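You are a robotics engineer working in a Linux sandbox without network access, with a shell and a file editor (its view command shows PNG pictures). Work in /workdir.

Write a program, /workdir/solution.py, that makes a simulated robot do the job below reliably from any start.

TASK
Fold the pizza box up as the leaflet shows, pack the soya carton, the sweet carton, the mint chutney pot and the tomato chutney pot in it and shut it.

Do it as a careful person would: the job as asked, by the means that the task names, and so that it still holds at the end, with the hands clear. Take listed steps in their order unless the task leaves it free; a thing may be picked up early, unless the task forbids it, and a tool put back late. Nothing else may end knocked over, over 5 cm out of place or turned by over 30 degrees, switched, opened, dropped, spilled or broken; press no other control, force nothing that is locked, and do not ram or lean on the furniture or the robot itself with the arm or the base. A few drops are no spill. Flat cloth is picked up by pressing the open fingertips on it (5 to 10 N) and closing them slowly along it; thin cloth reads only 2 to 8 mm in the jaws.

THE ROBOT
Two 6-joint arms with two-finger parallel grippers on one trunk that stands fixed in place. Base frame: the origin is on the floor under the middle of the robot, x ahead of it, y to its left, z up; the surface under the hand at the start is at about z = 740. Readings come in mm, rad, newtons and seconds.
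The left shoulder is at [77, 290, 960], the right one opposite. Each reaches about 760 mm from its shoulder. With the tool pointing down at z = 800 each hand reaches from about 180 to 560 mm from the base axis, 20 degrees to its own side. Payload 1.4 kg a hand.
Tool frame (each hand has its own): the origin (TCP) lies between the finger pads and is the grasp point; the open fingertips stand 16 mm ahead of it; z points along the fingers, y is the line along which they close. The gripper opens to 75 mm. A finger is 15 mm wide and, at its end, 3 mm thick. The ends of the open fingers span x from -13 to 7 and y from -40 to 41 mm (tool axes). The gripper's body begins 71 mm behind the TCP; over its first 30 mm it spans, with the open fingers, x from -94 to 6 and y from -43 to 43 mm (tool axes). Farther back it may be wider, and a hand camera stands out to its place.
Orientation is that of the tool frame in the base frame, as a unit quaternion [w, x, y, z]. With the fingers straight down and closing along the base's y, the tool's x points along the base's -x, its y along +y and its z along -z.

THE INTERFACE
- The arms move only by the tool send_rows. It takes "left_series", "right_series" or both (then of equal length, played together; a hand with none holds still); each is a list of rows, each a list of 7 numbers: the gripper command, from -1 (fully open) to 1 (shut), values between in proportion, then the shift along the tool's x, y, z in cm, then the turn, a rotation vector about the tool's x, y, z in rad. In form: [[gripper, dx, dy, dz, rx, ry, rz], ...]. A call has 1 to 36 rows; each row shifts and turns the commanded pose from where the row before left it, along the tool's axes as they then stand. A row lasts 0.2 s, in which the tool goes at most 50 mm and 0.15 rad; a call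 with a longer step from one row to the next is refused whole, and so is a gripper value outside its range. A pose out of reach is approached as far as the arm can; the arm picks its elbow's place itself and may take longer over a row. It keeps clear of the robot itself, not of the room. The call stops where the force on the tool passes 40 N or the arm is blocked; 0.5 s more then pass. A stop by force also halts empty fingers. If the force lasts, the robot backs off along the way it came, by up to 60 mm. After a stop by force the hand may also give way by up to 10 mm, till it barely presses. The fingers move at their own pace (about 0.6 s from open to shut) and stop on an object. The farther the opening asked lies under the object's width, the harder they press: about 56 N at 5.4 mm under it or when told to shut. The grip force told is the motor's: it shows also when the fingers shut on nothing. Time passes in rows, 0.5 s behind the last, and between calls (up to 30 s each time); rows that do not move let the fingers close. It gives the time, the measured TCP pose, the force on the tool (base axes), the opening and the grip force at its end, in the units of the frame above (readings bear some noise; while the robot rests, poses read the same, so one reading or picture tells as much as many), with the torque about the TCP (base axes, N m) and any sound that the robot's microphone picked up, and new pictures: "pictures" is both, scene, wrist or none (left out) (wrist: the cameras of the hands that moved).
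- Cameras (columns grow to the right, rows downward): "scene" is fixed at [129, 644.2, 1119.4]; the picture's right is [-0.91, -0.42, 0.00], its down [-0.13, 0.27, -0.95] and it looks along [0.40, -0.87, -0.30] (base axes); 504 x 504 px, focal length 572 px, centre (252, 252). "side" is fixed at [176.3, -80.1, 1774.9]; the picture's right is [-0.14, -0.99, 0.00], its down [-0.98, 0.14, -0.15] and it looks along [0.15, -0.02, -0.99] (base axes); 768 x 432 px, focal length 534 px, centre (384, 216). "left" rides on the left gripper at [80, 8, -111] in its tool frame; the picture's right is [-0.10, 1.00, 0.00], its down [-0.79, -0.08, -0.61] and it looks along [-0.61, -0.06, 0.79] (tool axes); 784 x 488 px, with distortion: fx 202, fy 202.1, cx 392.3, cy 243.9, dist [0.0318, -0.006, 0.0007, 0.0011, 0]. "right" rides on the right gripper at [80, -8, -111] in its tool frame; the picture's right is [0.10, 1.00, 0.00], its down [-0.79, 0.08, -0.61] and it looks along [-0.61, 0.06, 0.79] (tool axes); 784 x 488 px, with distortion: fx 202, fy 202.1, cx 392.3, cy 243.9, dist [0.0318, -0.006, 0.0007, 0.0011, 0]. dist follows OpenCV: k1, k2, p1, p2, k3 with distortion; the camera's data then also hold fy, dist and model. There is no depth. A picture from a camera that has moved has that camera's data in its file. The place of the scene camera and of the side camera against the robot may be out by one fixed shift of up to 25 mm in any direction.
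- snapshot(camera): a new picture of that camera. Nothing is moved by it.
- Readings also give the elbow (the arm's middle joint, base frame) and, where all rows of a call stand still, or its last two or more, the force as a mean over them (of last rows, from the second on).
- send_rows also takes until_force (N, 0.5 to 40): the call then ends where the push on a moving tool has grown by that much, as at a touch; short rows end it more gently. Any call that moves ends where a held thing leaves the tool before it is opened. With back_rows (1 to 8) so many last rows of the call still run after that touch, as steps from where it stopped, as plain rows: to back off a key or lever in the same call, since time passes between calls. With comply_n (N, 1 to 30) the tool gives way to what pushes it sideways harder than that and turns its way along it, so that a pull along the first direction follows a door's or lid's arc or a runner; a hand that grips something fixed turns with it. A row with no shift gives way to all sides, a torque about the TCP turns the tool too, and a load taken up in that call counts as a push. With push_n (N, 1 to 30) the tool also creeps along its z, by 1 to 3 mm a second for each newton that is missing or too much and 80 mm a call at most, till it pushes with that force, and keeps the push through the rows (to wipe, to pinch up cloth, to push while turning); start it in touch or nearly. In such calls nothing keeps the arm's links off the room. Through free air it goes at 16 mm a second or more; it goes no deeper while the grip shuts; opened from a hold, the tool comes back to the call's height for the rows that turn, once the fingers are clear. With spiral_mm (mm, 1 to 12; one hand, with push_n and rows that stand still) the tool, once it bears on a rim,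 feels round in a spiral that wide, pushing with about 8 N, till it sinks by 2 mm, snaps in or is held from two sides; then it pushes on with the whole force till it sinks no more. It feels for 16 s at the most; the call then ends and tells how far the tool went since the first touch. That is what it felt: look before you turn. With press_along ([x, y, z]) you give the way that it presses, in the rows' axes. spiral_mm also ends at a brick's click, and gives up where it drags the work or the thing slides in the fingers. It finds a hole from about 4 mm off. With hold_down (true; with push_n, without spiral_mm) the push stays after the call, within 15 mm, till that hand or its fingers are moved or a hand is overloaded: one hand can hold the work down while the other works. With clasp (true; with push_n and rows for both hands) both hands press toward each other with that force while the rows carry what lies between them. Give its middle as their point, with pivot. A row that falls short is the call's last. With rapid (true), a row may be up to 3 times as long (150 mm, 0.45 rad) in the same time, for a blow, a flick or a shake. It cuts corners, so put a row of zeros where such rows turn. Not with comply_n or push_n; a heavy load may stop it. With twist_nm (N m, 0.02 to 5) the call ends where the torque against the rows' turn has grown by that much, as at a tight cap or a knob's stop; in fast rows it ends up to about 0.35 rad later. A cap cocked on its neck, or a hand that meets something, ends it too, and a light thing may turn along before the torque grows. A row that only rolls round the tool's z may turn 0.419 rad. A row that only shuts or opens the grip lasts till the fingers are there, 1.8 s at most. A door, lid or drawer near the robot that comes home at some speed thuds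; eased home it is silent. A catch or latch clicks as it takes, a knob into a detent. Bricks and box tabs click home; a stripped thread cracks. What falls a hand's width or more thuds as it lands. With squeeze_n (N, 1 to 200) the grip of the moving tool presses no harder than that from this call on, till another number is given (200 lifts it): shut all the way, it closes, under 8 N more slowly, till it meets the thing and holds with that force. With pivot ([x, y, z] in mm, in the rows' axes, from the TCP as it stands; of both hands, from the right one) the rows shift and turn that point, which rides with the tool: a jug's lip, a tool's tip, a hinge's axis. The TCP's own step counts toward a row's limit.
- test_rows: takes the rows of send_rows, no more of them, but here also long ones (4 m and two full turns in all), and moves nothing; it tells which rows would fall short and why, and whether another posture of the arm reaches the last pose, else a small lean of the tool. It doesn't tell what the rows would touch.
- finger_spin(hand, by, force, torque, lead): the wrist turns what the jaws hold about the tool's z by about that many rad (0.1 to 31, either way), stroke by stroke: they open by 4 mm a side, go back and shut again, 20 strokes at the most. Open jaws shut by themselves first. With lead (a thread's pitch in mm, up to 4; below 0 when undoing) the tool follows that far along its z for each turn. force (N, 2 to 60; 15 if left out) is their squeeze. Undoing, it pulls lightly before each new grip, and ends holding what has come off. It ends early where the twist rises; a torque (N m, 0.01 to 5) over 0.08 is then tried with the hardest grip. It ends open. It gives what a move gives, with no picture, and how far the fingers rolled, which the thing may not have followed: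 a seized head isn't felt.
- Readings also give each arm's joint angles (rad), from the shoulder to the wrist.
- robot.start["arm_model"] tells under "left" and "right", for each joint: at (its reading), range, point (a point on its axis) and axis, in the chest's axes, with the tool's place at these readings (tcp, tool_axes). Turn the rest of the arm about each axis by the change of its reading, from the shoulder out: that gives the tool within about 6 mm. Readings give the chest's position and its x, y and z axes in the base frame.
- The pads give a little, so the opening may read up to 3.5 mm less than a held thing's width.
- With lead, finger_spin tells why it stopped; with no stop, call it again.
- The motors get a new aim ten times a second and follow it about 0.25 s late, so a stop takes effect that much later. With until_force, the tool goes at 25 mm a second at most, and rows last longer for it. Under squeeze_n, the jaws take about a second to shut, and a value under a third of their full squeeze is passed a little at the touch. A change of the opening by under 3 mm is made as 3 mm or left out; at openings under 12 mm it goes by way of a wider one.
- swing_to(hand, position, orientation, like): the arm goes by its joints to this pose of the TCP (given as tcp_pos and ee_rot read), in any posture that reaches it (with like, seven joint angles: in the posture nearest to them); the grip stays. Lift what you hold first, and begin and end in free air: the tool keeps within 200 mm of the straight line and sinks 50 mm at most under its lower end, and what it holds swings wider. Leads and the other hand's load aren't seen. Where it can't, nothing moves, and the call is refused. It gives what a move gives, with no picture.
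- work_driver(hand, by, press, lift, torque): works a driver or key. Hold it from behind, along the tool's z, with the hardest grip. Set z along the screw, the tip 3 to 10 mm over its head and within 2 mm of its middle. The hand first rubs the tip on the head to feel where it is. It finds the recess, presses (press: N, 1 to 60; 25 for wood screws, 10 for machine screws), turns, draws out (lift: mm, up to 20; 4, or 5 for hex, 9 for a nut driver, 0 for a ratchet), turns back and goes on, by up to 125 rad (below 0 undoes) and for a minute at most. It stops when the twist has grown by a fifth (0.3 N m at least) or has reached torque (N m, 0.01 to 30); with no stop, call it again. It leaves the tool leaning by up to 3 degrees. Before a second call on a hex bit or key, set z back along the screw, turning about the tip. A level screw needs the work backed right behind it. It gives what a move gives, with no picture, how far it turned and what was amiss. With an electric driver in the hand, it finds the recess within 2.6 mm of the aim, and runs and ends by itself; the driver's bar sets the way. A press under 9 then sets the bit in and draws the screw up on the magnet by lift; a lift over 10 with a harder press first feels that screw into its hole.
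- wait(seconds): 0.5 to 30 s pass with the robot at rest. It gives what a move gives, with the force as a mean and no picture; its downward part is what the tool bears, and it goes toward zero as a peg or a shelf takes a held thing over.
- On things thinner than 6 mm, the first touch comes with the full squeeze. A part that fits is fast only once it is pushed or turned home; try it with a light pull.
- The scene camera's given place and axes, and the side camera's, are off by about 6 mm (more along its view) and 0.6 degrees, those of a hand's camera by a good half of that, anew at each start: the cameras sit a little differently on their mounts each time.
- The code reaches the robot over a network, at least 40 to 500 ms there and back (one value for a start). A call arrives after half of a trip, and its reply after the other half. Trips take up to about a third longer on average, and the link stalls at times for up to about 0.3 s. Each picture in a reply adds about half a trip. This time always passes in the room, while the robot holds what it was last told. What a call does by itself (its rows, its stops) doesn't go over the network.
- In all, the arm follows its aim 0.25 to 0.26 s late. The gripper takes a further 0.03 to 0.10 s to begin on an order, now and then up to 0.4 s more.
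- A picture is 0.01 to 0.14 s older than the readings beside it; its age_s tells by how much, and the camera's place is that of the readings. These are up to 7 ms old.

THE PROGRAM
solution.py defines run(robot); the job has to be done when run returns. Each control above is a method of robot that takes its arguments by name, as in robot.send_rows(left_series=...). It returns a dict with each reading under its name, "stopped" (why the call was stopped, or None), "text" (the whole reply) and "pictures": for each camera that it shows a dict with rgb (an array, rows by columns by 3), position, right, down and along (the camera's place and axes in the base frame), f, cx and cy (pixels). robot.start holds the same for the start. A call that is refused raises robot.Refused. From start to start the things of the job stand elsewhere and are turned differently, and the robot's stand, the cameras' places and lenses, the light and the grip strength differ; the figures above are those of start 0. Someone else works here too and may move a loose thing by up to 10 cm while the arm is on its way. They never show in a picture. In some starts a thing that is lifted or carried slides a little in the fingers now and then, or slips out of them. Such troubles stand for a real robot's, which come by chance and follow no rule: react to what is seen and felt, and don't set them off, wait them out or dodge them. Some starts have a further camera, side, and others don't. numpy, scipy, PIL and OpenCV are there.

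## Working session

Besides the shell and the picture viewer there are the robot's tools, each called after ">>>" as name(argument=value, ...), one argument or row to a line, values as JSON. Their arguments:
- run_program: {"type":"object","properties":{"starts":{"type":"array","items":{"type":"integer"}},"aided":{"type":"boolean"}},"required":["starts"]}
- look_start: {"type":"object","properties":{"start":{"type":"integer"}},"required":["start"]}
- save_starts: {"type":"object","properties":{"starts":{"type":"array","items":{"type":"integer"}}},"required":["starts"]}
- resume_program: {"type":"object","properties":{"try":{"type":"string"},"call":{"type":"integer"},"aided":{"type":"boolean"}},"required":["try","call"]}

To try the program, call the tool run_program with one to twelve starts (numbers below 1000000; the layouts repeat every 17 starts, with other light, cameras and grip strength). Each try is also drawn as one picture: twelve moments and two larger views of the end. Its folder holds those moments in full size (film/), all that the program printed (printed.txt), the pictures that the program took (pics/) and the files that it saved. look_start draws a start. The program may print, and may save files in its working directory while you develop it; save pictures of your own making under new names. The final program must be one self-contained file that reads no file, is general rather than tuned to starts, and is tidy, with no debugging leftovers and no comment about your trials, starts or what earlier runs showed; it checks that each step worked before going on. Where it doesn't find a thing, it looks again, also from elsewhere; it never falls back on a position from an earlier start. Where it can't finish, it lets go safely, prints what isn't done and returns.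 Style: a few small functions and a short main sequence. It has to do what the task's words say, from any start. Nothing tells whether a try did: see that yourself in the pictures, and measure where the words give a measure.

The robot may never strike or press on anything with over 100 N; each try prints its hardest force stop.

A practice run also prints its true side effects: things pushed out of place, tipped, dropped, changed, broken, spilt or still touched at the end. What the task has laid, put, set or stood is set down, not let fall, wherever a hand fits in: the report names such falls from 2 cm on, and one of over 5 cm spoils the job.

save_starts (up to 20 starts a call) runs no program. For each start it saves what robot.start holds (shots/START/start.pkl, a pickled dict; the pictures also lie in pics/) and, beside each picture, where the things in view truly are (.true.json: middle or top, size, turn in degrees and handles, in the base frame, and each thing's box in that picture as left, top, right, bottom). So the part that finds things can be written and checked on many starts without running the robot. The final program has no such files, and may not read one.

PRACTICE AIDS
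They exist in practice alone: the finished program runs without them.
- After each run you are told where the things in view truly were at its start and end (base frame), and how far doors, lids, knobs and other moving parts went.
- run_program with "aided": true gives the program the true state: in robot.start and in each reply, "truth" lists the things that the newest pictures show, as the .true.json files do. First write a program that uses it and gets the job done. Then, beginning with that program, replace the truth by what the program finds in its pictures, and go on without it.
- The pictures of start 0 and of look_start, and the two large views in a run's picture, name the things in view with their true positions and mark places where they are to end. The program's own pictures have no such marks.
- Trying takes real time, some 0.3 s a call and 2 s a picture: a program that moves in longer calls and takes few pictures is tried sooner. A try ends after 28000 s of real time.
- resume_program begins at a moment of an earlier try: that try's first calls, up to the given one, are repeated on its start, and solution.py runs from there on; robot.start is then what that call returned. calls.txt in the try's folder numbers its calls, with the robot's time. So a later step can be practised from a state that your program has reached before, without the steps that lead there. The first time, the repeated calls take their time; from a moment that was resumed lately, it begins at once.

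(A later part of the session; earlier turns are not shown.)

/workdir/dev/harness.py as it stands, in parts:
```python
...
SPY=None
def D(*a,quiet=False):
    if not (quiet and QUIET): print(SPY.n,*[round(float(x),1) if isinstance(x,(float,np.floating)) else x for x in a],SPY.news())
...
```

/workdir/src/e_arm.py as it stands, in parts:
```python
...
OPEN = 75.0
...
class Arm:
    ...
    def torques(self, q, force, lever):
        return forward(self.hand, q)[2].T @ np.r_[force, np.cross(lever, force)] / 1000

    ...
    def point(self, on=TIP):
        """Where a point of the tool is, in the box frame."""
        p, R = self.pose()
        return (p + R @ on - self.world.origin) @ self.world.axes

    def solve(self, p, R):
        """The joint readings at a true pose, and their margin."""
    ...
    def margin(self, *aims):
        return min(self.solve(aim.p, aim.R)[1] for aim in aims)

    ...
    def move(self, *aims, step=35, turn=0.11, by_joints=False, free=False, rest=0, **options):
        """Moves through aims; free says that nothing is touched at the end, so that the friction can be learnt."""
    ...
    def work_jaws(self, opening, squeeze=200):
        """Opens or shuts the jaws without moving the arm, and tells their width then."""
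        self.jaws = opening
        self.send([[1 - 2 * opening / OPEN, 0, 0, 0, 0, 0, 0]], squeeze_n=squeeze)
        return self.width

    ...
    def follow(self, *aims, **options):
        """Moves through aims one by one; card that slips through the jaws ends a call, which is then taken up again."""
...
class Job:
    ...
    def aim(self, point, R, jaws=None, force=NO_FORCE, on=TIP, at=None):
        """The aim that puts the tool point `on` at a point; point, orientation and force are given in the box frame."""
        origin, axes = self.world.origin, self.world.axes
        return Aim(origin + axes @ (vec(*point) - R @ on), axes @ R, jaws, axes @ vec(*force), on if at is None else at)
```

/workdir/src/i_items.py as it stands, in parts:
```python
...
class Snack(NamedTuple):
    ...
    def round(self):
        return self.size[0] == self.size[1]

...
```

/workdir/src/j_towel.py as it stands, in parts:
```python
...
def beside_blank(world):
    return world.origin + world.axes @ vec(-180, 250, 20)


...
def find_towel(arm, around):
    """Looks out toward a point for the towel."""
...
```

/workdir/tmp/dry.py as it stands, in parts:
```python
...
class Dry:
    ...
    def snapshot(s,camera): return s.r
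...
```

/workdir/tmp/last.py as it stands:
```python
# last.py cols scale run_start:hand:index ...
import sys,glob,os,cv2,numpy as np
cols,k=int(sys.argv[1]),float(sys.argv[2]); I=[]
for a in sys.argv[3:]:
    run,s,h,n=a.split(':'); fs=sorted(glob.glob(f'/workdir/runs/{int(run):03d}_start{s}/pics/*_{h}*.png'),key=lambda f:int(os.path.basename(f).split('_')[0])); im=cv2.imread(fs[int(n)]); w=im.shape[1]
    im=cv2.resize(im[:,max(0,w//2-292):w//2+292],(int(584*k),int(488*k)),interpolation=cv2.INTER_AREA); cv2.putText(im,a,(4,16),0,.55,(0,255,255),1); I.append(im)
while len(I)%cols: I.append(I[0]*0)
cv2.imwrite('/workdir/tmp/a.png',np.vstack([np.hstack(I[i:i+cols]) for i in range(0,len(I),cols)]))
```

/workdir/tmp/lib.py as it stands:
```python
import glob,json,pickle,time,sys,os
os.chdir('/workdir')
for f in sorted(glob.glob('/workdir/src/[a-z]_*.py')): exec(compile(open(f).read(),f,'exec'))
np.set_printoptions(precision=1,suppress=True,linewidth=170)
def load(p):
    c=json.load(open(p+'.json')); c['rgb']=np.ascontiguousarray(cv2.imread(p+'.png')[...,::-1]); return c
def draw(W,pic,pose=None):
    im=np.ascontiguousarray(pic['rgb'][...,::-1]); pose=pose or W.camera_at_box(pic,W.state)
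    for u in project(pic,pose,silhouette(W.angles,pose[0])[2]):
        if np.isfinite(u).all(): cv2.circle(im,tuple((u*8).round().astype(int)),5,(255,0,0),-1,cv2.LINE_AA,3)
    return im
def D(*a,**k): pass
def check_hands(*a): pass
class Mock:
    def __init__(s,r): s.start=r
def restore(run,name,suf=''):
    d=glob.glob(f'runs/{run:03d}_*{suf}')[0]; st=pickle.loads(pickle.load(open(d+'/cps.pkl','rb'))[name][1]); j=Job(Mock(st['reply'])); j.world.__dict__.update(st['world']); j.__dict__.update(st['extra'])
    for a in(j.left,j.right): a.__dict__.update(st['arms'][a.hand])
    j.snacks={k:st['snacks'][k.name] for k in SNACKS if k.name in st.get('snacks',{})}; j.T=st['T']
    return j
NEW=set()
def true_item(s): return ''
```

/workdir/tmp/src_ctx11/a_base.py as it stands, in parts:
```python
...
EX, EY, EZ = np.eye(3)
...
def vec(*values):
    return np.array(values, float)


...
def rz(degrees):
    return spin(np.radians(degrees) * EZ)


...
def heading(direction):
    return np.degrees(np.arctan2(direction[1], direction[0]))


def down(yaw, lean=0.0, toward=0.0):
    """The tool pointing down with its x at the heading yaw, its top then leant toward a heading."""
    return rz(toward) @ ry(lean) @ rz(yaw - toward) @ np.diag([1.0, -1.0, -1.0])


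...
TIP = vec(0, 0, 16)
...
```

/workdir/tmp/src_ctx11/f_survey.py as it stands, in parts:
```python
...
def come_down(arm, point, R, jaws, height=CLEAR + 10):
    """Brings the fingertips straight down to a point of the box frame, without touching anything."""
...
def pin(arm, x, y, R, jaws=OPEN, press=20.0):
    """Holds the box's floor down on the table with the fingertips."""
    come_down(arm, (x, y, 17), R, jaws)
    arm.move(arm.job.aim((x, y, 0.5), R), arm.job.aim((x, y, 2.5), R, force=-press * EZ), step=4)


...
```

>>> resume_program(
  try="086_start8",
  call=65,
  aided=true,
)

```text
start 8: the program ran to its end; ended at 206 s after 14 calls; force stops 0; side effects: checked towel was pushed out of place; snack box is still touched; checked towel is still touched; picture: runs/089_start8/film.png
truly, at the start (base frame, mm): pizza box middle [426.0, -42.0, 742.0], turned -135.0 degrees; soya carton middle [509.0, 363.0, 764.0], turned -18.0 degrees; pizza box inside top [427.0, -44.0, 743.0], turned -135.0 degrees; sweet carton middle [534.0, 438.0, 760.0], turned -18.0 degrees; mint chutney pot middle [461.0, 218.0, 763.0], turned -19.0 degrees; tomato chutney pot middle [484.0, 289.0, 763.0], turned -18.0 degrees; pizza box right front ear middle [264.0, -39.0, 742.0], turned to 0.0 degrees (shut 90.0, open 0.0); pizza box front wall middle [343.0, 40.0, 742.0], turned to 0.0 degrees (shut 90.0, open 0.0); pizza box wall top middle [323.0, 60.0, 742.0], turned to 0.0 degrees (shut 90.0, open 0.0); pizza box inner wall middle [303.0, 80.0, 742.0], turned to 0.0 degrees (shut 90.0, open 0.0); pizza box right side middle [347.0, -122.0, 741.0], turned to 0.0 degrees (shut 90.0, open 0.0); pizza box left front ear middle [421.0, 119.0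, 742.0], turned to 0.0 degrees (shut 90.0, open 0.0); pizza box left side middle [504.0, 37.0, 742.0], turned to -0.0 degrees (shut 90.0, open 0.0); pizza box right back ear middle [429.0, -203.0, 742.0], turned to 0.1 degrees (shut 90.0, open 0.0); snack board middle [497.0, 327.0, 744.0], turned -18.0 degrees; pizza box back wall middle [508.0, -125.0, 742.0], turned to 0.1 degrees (shut 90.0, open 0.0)
truly, at the end (base frame, mm): pizza box middle [365.0, -93.0, 741.0], turned -168.0 degrees; soya carton middle [509.0, 363.0, 764.0], turned -18.0 degrees; pizza box inside top [366.0, -95.0, 743.0], turned -168.0 degrees; sweet carton middle [534.0, 438.0, 760.0], turned -18.0 degrees; mint chutney pot middle [461.0, 218.0, 763.0], turned -19.0 degrees; tomato chutney pot middle [484.0, 289.0, 763.0], turned -18.0 degrees; towel middle [543.0, -430.0, 754.0], its own corners [[566.0, -479.0, 741.0], [498.0, -528.0, 741.0], [512.0, -492.0, 748.0], [641.0, -336.0, 741.0]], 24% lying open; pizza box lid flap middle [433.0, -421.0, 750.0], turned to -1.7 degrees (shut 90.0, open 0.0); pizza box left side middle [475.0, -71.0, 742.0], turned to 0.0 degrees (shut 90.0, open 0.0); pizza box back wall middle [389.0, -207.0, 742.0], turned to 1.6 degrees (shut 90.0, open 0.0); pizza box front wall middle [342.0, 21.0, 742.0], turned to 0.1 degrees (shut 90.0, open 0.0); pizza box left lid wing middle [512.0, -299.0, 746.0], turned to 0.3 degrees (shut 90.0, open 0.0); pizza box left back ear middle [498.0, -184.0, 742.0], turned to 1.1 degrees (shut 90.0, open 0.0); pizza box right side middle [256.0, -116.0, 742.0], turned to 0.0 degrees (shut 90.0, open 0.0); pizza box lid middle [412.0, -317.0, 746.0], turned to 0.6 degrees (shut 90.0, open 0.0); pizza box left front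 ear middle [451.0, 44.0, 742.0], turned to 0.1 degrees (shut 90.0, open 0.0)
truly, parts that move: pizza box right front ear turns from 90 (shut) to 0 (open) degrees: 0 at the start, 0 to 0 on the way, 0 at the end; pizza box front wall turns from 90 (shut) to 0 (open) degrees: 0 at the start, 0 to 0.1 on the way, 0.1 at the end; pizza box wall top turns from 90 (shut) to 0 (open) degrees: 0 at the start, 0 to 0 on the way, 0 at the end; pizza box inner wall turns from 90 (shut) to 0 (open) degrees: 0 at the start, 0 to 0 on the way, 0 at the end; pizza box right side turns from 90 (shut) to 0 (open) degrees: 0 at the start, 0 to 0 on the way, 0 at the end; pizza box left front ear turns from 90 (shut) to 0 (open) degrees: 0 at the start, 0 to 0.1 on the way, 0.1 at the end; pizza box left side turns from 90 (shut) to 0 (open) degrees: -0 at the start, -0 to -0 on the way, 0 at the end; pizza box right back ear turns from 90 (shut) to 0 (open) degrees: 0.1 at the start, 0.1 to 0.3 on the way, 0.3 at the end
```

```bash
cd /workdir && W=150 ./sm 88; W=150 ./sm 89; python3 tmp/last.py 4 .65 88:14:r:-2 88:14:r:-1 89:8:r:-2 89:8:r:-1
```

```text
088_start14
43 towel [540 -354 760] 2508 [555.0, -357.0, 761]|50 towel grip 12 25|51 pull [-155 262 31] [1 0 1] [2 0 -2] 11 [553.0, -359.0, 761] back=1|52 pull [-150 293 33] [2 4 3] [-0 0 -0] 11 [551.0, -378.0, 762]|53 pull [-144 319 32] [2 12 2] [-3 4 -0] 11 [545.0, -399.0, 762] back=2|54 pull [-134 343 27] [-1 22 -2] [-4 6 0] 11 [539.0, -412.0, 761]|55 pull [-128 394 29] [-0 6 -0] [-1 1 0] 10 [532.0, -428.0, 758] back=1|56 pull [-124 411 25] [1 23 -4] [-4 6 0] 10 [530.0, -435.0, 757]|57 pull [-117 424 20] [1 44 -9] [-3 10 -0] 10 [527.0, -442.0, 756] back=2|59 towel there 10 @376,-90,191|66 towel [608 -324 760] 1164 [594.0, -328.0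, 756] lid=2|67 L|67 end t=199|

089_start8
66 towel [523 -419 760] 2321 [537.0, -428.0, 758]|73 towel grip 5 25|74 pull [-85 349 25] [3 -0 -4] [-0 -0 -2] 5 [541.0, -425.0, 758] back=1|75 pull [-86 353 23] [-3 13 -6] [-5 4 0] 5 [542.0, -428.0, 757]|76 pull [-85 357 19] [-12 27 -10] [-3 5 0] 5 [542.0, -430.0, 755]|77 pull [-86 359 16] [-18 43 -12] [-4 7 1] 5 [542.0, -431.0, 754] flap=-1|EXC Stopped('the right hand fell short') ['experiment:1841', 'move_towel:1548', 'follow:720', 'move:688']|79 end t=206|
```

View /workdir/tmp/a.png

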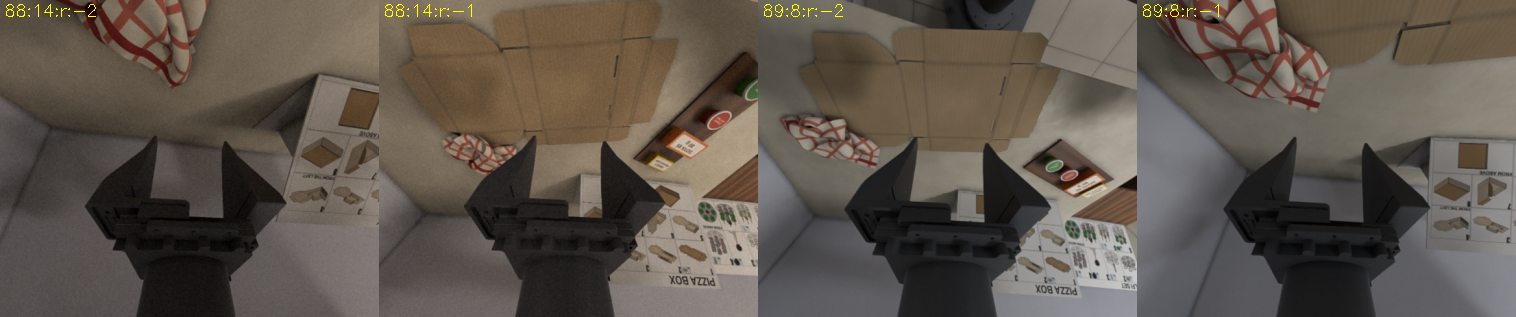

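```bash
cd /workdir && cat > dev/x1.py <<'E'
def experiment(j):
    W=j.world; arm=j.right; found=find_towel(j.right, beside_blank(j.world))
    RL=down(-60, 42, -60); pin(j.left, -30, 20, RL, press=30)
    g=(found-W.origin)@W.axes+vec(-10,15,-6); way=rz(heading(g-vec(-30,20,0)))@EX
    R=down(45,42,60)
    come_down(arm,g,R,OPEN,100); D('grip',arm.work_jaws(0,200)); F=0; far=0
    for i in range(24):
        a=j.aim(g+(far+20)*way+6*EZ,R,force=F*way)
        if arm.margin(a)<0.02 or far>190 or F>28: break
        j.left.move(j.aim((-30,20,2.5),RL,force=-30*EZ-0.35*F*way)); arm.follow(a,step=8)
        before,far=far,(arm.point()-g)@way
        D('pull',F,far,vec(*j.reply['right_force']),arm.width)
        F=F+4 if far<before+10 else F
    SPY.snapshot(camera='left'); SPY.snapshot(camera='right')
E
./mk x1 85:a 86:a
```

```text
085_start14 42
086_start8 65
```

>>> resume_program(
  try="086_start8",
  call=65,
  aided=true,
)

```text
start 8: the program ran to its end; ended at 194 s after 7 calls; force stops 0; side effects: checked towel was pushed out of place; snack box is still touched; picture: runs/090_start8/film.png
truly, at the start (base frame, mm): pizza box middle [426.0, -42.0, 742.0], turned -135.0 degrees; soya carton middle [509.0, 363.0, 764.0], turned -18.0 degrees; pizza box inside top [427.0, -44.0, 743.0], turned -135.0 degrees; sweet carton middle [534.0, 438.0, 760.0], turned -18.0 degrees; mint chutney pot middle [461.0, 218.0, 763.0], turned -19.0 degrees; tomato chutney pot middle [484.0, 289.0, 763.0], turned -18.0 degrees; pizza box right front ear middle [264.0, -39.0, 742.0], turned to 0.0 degrees (shut 90.0, open 0.0); pizza box front wall middle [343.0, 40.0, 742.0], turned to 0.0 degrees (shut 90.0, open 0.0); pizza box wall top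 middle [323.0, 60.0, 742.0], turned to 0.0 degrees (shut 90.0, open 0.0); pizza box inner wall middle [303.0, 80.0, 742.0], turned to 0.0 degrees (shut 90.0, open 0.0); pizza box right side middle [347.0, -122.0, 741.0], turned to 0.0 degrees (shut 90.0, open 0.0); pizza box left front ear middle [421.0, 119.0, 742.0], turned to 0.0 degrees (shut 90.0, open 0.0); pizza box left side middle [504.0, 37.0, 742.0], turned to -0.0 degrees (shut 90.0, open 0.0); pizza box right back ear middle [429.0, -203.0, 742.0], turned to 0.1 degrees (shut 90.0, open 0.0); snack board middle [497.0, 327.0, 744.0], turned -18.0 degrees; pizza box back wall middle [508.0, -125.0, 742.0], turned to 0.1 degrees (shut 90.0, open 0.0)
truly, at the end (base frame, mm): pizza box middle [365.0, -93.0, 741.0], turned -169.0 degrees; soya carton middle [509.0, 363.0, 764.0], turned -18.0 degrees; pizza box inside top [366.0, -94.0, 743.0], turned -169.0 degrees; sweet carton middle [534.0, 438.0, 760.0], turned -18.0 degrees; mint chutney pot middle [461.0, 218.0, 763.0], turned -19.0 degrees; tomato chutney pot middle [484.0, 289.0, 763.0], turned -18.0 degrees; pizza box left side middle [475.0, -70.0, 742.0], turned to 0.0 degrees (shut 90.0, open 0.0); pizza box back wall middle [388.0, -207.0, 742.0], turned to 0.3 degrees (shut 90.0, open 0.0); pizza box front wall middle [342.0, 22.0, 742.0], turned to 0.0 degrees (shut 90.0, open 0.0); pizza box right side middle [256.0, -115.0, 742.0], turned to 0.0 degrees (shut 90.0, open 0.0); pizza box left back ear middle [498.0, -184.0, 742.0], turned to 1.1 degrees (shut 90.0, open 0.0); pizza box left front ear middle [451.0, 45.0, 742.0], turned to 0.0 degrees (shut 90.0, open 0.0); pizza box wall top middle [336.0, 50.0, 742.0], turned to 0.0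 degrees (shut 90.0, open 0.0); pizza box right back ear middle [279.0, -229.0, 742.0], turned to 0.3 degrees (shut 90.0, open 0.0); pizza box left lid wing middle [511.0, -299.0, 743.0], turned to -0.2 degrees (shut 90.0, open 0.0); pizza box inner wall middle [331.0, 77.0, 742.0], turned to 0.0 degrees (shut 90.0, open 0.0)
truly, parts that move: pizza box right front ear turns from 90 (shut) to 0 (open) degrees: 0 at the start, 0 to 0 on the way, 0 at the end; pizza box front wall turns from 90 (shut) to 0 (open) degrees: 0 at the start, 0 to 0 on the way, 0 at the end; pizza box wall top turns from 90 (shut) to 0 (open) degrees: 0 at the start, 0 to 0 on the way, 0 at the end; pizza box inner wall turns from 90 (shut) to 0 (open) degrees: 0 at the start, 0 to 0 on the way, 0 at the end; pizza box right side turns from 90 (shut) to 0 (open) degrees: 0 at the start, 0 to 0 on the way, 0 at the end; pizza box left front ear turns from 90 (shut) to 0 (open) degrees: 0 at the start, 0 to 0 on the way, 0 at the end; pizza box left side turns from 90 (shut) to 0 (open) degrees: -0 at the start, -0 to -0 on the way, 0 at the end; pizza box right back ear turns from 90 (shut) to 0 (open) degrees: 0.1 at the start, 0.1 to 0.3 on the way, 0.3 at the end
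```

>>> resume_program(
  try="085_start14",
  call=42,
  aided=true,
)

```text
start 14: the program ran to its end; ended at 172 s after 19 calls; force stops 0; side effects: checked towel was pushed out of place; snack box is still touched; checked towel is still touched; picture: runs/091_start14/film.png
truly, at the start (base frame, mm): pizza box middle [427.0, -91.0, 742.0], turned -151.0 degrees; soya carton middle [456.0, 227.0, 764.0], turned -108.0 degrees; pizza box inside top [427.0, -92.0, 743.0], turned -151.0 degrees; sweet carton middle [531.0, 202.0, 760.0], turned -108.0 degrees; mint chutney pot middle [310.0, 275.0, 763.0], turned -108.0 degrees; tomato chutney pot middle [382.0, 252.0, 763.0], turned -108.0 degrees; pizza box right front ear middle [272.0, -43.0, 742.0], turned to 0.0 degrees (shut 90.0, open 0.0); snack board middle [420.0, 239.0, 744.0], turned -108.0 degrees; pizza box right side middle [329.0, -146.0, 742.0], turned to 0.1 degrees (shut 90.0, open 0.0); pizza box front wall middle [369.0, 11.0, 742.0], turned to -0.0 degrees (shut 90.0, open 0.0); pizza box wall top middle [355.0, 36.0, 742.0], turned to 0.0 degrees (shut 90.0, open 0.0); pizza box inner wall middle [342.0, 60.0, 742.0], turned to 0.0 degrees (shut 90.0, open 0.0); pizza box right back ear middle [386.0, -247.0, 742.0], turned to -0.0 degrees (shut 90.0, open 0.0); pizza box left front ear middle [466.0, 66.0, 742.0], turned to -0.0 degrees (shut 90.0, open 0.0); pizza box back wall middle [484.0, -193.0, 742.0], turned to 0.6 degrees (shut 90.0, open 0.0); pizza box left side middle [524.0, -36.0, 742.0], turned to -0.0 degrees (shut 90.0, open 0.0)
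truly, at the end (base frame, mm): pizza box middle [372.0, -92.0, 741.0], turned -177.0 degrees; soya carton middle [456.0, 227.0, 764.0], turned -108.0 degrees; pizza box inside top [372.0, -93.0, 743.0], turned -177.0 degrees; sweet carton middle [531.0, 202.0, 760.0], turned -108.0 degrees; mint chutney pot middle [310.0, 275.0, 763.0], turned -108.0 degrees; tomato chutney pot middle [382.0, 252.0, 763.0], turned -108.0 degrees; towel middle [568.0, -385.0, 754.0], its own corners [[630.0, -419.0, 750.0], [561.0, -455.0, 741.0], [558.0, -474.0, 743.0], [652.0, -267.0, 741.0]], 24% lying open; pizza box left side middle [483.0, -86.0, 742.0], turned to 0.0 degrees (shut 90.0, open 0.0); pizza box back wall middle [378.0, -208.0, 742.0], turned to 1.7 degrees (shut 90.0, open 0.0); pizza box front wall middle [366.0, 25.0, 741.0], turned to -0.0 degrees (shut 90.0, open 0.0); pizza box right side middle [260.0, -97.0, 742.0], turned to 0.1 degrees (shut 90.0, open 0.0); pizza box left lid wing middle [485.0, -318.0, 747.0], turned to 0.4 degrees (shut 90.0, open 0.0); pizza box left back ear middle [489.0, -202.0, 742.0], turned to 0.0 degrees (shut 90.0, open 0.0); pizza box wall top middle [364.0, 53.0, 742.0], turned to -0.0 degrees (shut 90.0, open 0.0); pizza box left front ear middle [477.0, 31.0, 742.0], turned to 0.0 degrees (shut 90.0, open 0.0); pizza box right back ear middle [266.0, -213.0, 742.0], turned to 0.0 degrees (shut 90.0, open 0.0)
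truly, parts that move: pizza box right front ear turns from 90 (shut) to 0 (open) degrees: 0 at the start, 0 to 0 on the way, 0 at the end; pizza box right side turns from 90 (shut) to 0 (open) degrees: 0.1 at the start, 0.1 to 0.1 on the way, 0.1 at the end; pizza box front wall turns from 90 (shut) to 0 (open) degrees: -0 at the start, -0 to -0 on the way, -0 at the end; pizza box wall top turns from 90 (shut) to 0 (open) degrees: 0 at the start, 0 to 0 on the way, -0 at the end; pizza box inner wall turns from 90 (shut) to 0 (open) degrees: 0 at the start, 0 to 0 on the way, 0 at the end; pizza box right back ear turns from 90 (shut) to 0 (open) degrees: -0 at the start, -0 to -0 on the way, 0 at the end; pizza box left front ear turns from 90 (shut) to 0 (open) degrees: -0 at the start, -0 to -0 on the way, 0 at the end; pizza box back wall turns from 90 (shut) to 0 (open) degrees: 0.6 at the start, 0.4 to 1.7 on the way, 1.7 at the end
```

```bash
cd /workdir && W=150 ./sm 90; W=150 ./sm 91; python3 tmp/last.py 4 .65 90:8:l:-1 90:8:r:-1 91:14:l:-1 91:14:r:-1
```

```text
090_start8
66 towel [523 -419 760] 2332 [537.0, -428.0, 758]|EXC Stuck('the right hand cannot reach [532 -443 852]') ['experiment:1842', 'come_down:849', 'travel:744', 'move:676']|72 end t=194|

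091_start14
43 towel [540 -354 760] 2477 [555.0, -357.0, 761]|53 grip 4|55 pull 0 12 [-6 3 0] 4 back=1|57 pull 0 20 [-8 4 1] 4|59 pull 4 40 [-6 3 -0] 4|61 end t=171|Traceback (most recent call last):
  File "/workdir/tmp/last.py", line 5, in <module>
    run,s,h,n=a.split(':'); fs=sorted(glob.glob(f'/workdir/runs/{int(run):03d}_start{s}/pics/*_{h}*.png'),key=lambda f:int(os.path.basename(f).split('_')[0])); im=cv2.imread(fs[int(n)]); w=im.shape[1]
                                                                                                                                                                              ~~^^^^^^^^
IndexError: list index out of range
```

View /workdir/tmp/a.png

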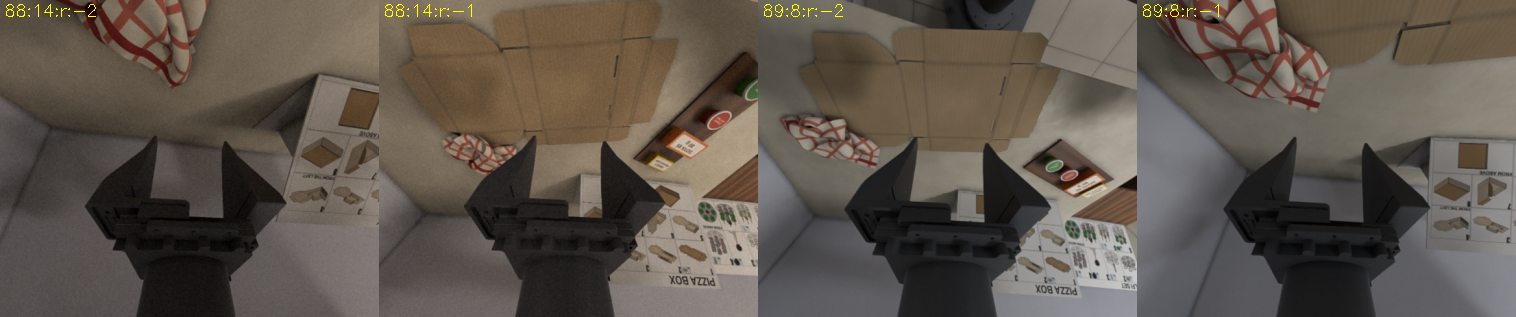

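```bash
cd /workdir && python3 - <<'E'
exec(open('/workdir/tmp/lib.py').read())
for run,st,found in((85,14,vec(540,-354,760)),(86,8,vec(523,-419,760))):
    j=restore(run,'a',f'start{st}'); W=j.world; arm=j.right
    g=(found-W.origin)@W.axes+vec(20,-15,-6); way=rz(heading(g-vec(-30,20,0)))@EX; print(g)
    for far in (0,100,180):
        o=[]
        for lean in range(10,56,5):
            for tw in range(-30,100,10):
                for dy in(0,-45,45,-90,90):
                    a=j.aim(g+far*way,down(tw+dy,lean,tw),force=way); q,m=arm.solve(a.p,a.R)
                    if m>0.2: o.append((round(3.3/np.abs(arm.torques(q,a.force,a.R@TIP)[3:]).max()),lean,tw,dy))
        print(st,far,sorted(o)[-4:])
E
```

```text
[-158.9  246.1   14. ]
14 0 [(30, 55, -30, 45), (30, 55, -20, 90), (32, 50, -30, 90), (35, 55, -30, 90)]
14 100 [(34, 45, -30, 90), (35, 55, -30, 45), (36, 50, -30, 90), (39, 55, -30, 90)]
14 180 [(31, 50, -20, 90), (32, 50, -30, 90), (35, 55, -20, 90), (36, 55, -30, 90)]
[-87.2 333.8  14. ]
8 0 [(25, 55, -30, 45), (25, 55, 20, -90), (26, 50, -30, 90), (27, 55, -30, 90)]
8 100 [(27, 50, -30, 45), (27, 55, -30, 45), (28, 50, -30, 90), (28, 55, -30, 90)]
8 180 [(27, 50, -20, 90), (27, 55, -30, 45), (29, 50, -30, 90), (30, 55, -30, 90)]
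```

```bash
cd /workdir; ls; wc -l src/*.py dev/*.py; cat mk; cat dev/all.py; cat dev/harness.py
```

```text
dev
lg
mk
pics
pr
prs
runs
shots
sm
solution.py
src
start0
tmp
   120 src/a_base.py
   110 src/b_box.py
   107 src/c_vision.py
   191 src/d_world.py
   261 src/e_arm.py
   159 src/f_survey.py
   117 src/g_fold.py
   185 src/h_two.py
    94 src/i_items.py
   154 src/j_pack.py
    55 src/j_towel.py
   194 src/k_main.py
     5 dev/all.py
    20 dev/coll.py
    15 dev/e1.py
    11 dev/e2.py
    16 dev/e3.py
     5 dev/e4.py
     5 dev/e5.py
    60 dev/fit0.py
    48 dev/h.py
    67 dev/harness.py
    36 dev/kin.py
    18 dev/lib0.py
     8 dev/tail.py
    17 dev/vis.py
   122 dev/x.py
    14 dev/x1.py
    18 dev/x2.py
    14 dev/x3.py
    10 dev/x4.py
    34 dev/x5.py
    22 dev/x6.py
  2312 total
#!/usr/bin/env python3
# mk exp [run:checkpoint:start ...]
import sys,pickle,glob,os
os.chdir('/workdir'); st=[]
for a in sys.argv[2:]:
    run,name,start=(a.split(':')+[''])[:3]
    d=glob.glob(f'runs/{int(run):03d}_start'+(start or '*'))[0]; n,s=pickle.load(open(d+'/cps.pkl','rb'))[name]; print(d[5:],n); st.append(s)
src=''.join(open(f).read() for f in sorted(glob.glob('src/[a-z]_*.py')))
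open('solution.py','w').write(src+f'\nSTATE={st!r}\n'+''.join(open(f'dev/{n}.py').read() for n in ['coll','harness',sys.argv[1]]))
compile(open('solution.py').read(),'solution.py','exec')
LAST=99
def experiment(j):
    for i,(what,step) in enumerate(STEPS):
        if i<getattr(j,'done',0) or i>LAST: continue
        persist(j,step); j.done=i+1; D('=== %d'%i,what,'t=%.0f'%j.reply['t']); cp('s%d'%i)
import pickle
np.set_printoptions(precision=1, suppress=True, linewidth=170)
AB={'right side':'side+','left side':'side-','right front ear':'fe+','left front ear':'fe-','right back ear':'be+','left back ear':'be-','front wall':'front','wall top':'top','inner wall':'inner','back wall':'back','right lid wing':'w+','left lid wing':'w-','lid flap':'flap'}
def who():
    import sys; f=sys._getframe(); o=[]
    while f: o.append(f.f_code.co_name); f=f.f_back
    return [n for n in o if n not in('who','note','f','call','move','follow','send')][:4]
class Spy:
    def __init__(s,robot): s.r=robot; s.start=robot.start; s.Refused=robot.Refused; s.n=0; s.T={}; s.seen={}; s.near=99; s.cps={}; s.log=[]; s.job=None; s.note({k:v for k,v in robot.start.items() if 'hand' not in k})
    def note(s,r):
        for t in r.get('truth') or []: s.T[t['name'].replace('pizza box ','')]=t
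        s.log.append(dict(n=s.n,cmd=s.job and {a.hand:(a.command,a.force,a.at,a.slack[0]) for a in(s.job.left,s.job.right)},box=s.job and s.job.world.state[:3].copy(),fn=who(),r={k:v for k,v in r.items() if k not in('pictures','text','arm_model')}))
        for k,v in r.items():
            if not (k.startswith(('left_','right_','chest','stop')) or 'allow a turn' in k or k in('t','text','truth','pictures','arm_model','taken')): print('  ##',s.n,k,':',str(v)[:160])
        if r.get('stopped'): print('  ## stopped',s.n,r['stopped'][11:90])
    def __getattr__(s,name):
        def f(**k):
            r=getattr(s.r,name)(**k); s.n+=1; s.note(r); return r
        return f
    def news(s):
        o=''
        for n,t in s.T.items():
            if 'now' in t and abs(s.seen.get(n,0)-t['now'])>=.8: s.seen[n]=t['now']; o+=f" {AB.get(n,n)}={t['now']:.0f}"
        b=s.T.get('pizza box')
        if b:
            v=np.r_[b['centre'][:2],b['centre'][2]-741,b['yaw']%360,b['tilt']]
            if abs(v-s.seen.get('box',0)).max()>1.3: s.seen['box']=v; o+=' box(%s)'%','.join('%.0f'%a for a in v)
        if s.near<20: o+=f' near{s.near:.0f}'
        s.near=99; return o
SPY=None
def D(*a,quiet=False):
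    if not (quiet and QUIET): print(SPY.n,*[round(float(x),1) if isinstance(x,(float,np.floating)) else x for x in a],SPY.news())
QUIET=True
def check_hands(arm,q):
    o=arm.job.left if arm.hand=='right' else arm.job.right; a,b=arm.pose(q),o.pose(o.meant)
    if np.linalg.norm(a[0]-b[0])<330:
        d=cKDTree(cloud(o.hand,*b,1-o.jaws/37.5)).query(cloud(arm.hand,*a,1-arm.jaws/37.5),distance_upper_bound=60)[0].min(); SPY.near=min(SPY.near,d)
        if d<5: print(f'  ## hands {d:.0f}',arm.hand,a[0])
def cp(name):
    j=SPY.job; SPY.cps[name]=(SPY.n,pickle.dumps(dict(n=SPY.n,T=SPY.T,seen=SPY.seen,world=j.world.__dict__,snacks={k.name:v for k,v in j.snacks.items()},
        extra={k:v for k,v in j.__dict__.items() if k not in('robot','reply','world','left','right','snacks')},reply={k:v for k,v in j.reply.items() if k.startswith(('left','right'))},arms={a.hand:{k:v for k,v in a.__dict__.items() if k not in('job','world','home')} for a in(j.left,j.right)})))
def truepose(arm):
    W=arm.world; pic=arm.picture(); g=W.camera_at_box(pic,W.state)
    ch,_,sup=match_box(pic,g,np.diag(vec(8,8,8,.04,.04,.04)**2),W.angles,W.doubts,W.card_limit(pic)); pc,C=nudged(g,ch)
    m,M=nudged(pic['mount'],W.state[SLOTS[arm.hand]][-6:]); R=C@M.T; return pc-R@m,R,sum(sup.values())
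def peek(cam='side'):
    SPY.snapshot(camera=cam); D('peek')
def run(robot):
    global SPY
    SPY=Spy(robot); st=STATE and min(map(pickle.loads,STATE),key=lambda s:sum(np.abs(vec(*s['reply'][k])-robot.start.get(k,0)).sum() for k in('left_tcp_pos','right_tcp_pos')))
    if st: SPY.start={**st['reply'],**robot.start}
    j=SPY.job=Job(SPY)
    if st:
        SPY.n=st['n']; SPY.T={**st['T'],**SPY.T}; SPY.seen=st['seen']; j.world.__dict__.update(st['world']); j.__dict__.update(st['extra'])
        j.snacks={k:st['snacks'][k.name] for k in SNACKS if k.name in st.get('snacks',{})}
        for a in(j.left,j.right): a.__dict__.update(st['arms'][a.hand])
    try: experiment(j)
    except Exception:
        import traceback,sys; e=sys.exc_info(); print('EXC',repr(e[1])[:150],[f'{f.name}:{f.lineno}' for f in traceback.extract_tb(e[2])][1:])
    try: D('end t=%.0f'%j.reply.get('t',0)); cp('end'); pickle.dump(SPY.cps,open('cps.pkl','wb')); pickle.dump(SPY.log,open('log.pkl','wb'))
    except Exception as e: print('TAIL',repr(e)[:200])
    print('\n'*3000+' '*3000)
NEW=set()

def true_item(snack):
    t=SPY.T.get(snack.name)
    return '' if not t else 'T(%.0f,%.0f,%.0f,%.0f t%.0f)'%(*t['centre'][:2],t['foot_top_z'][1],t['yaw']%180,t['tilt'])
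```

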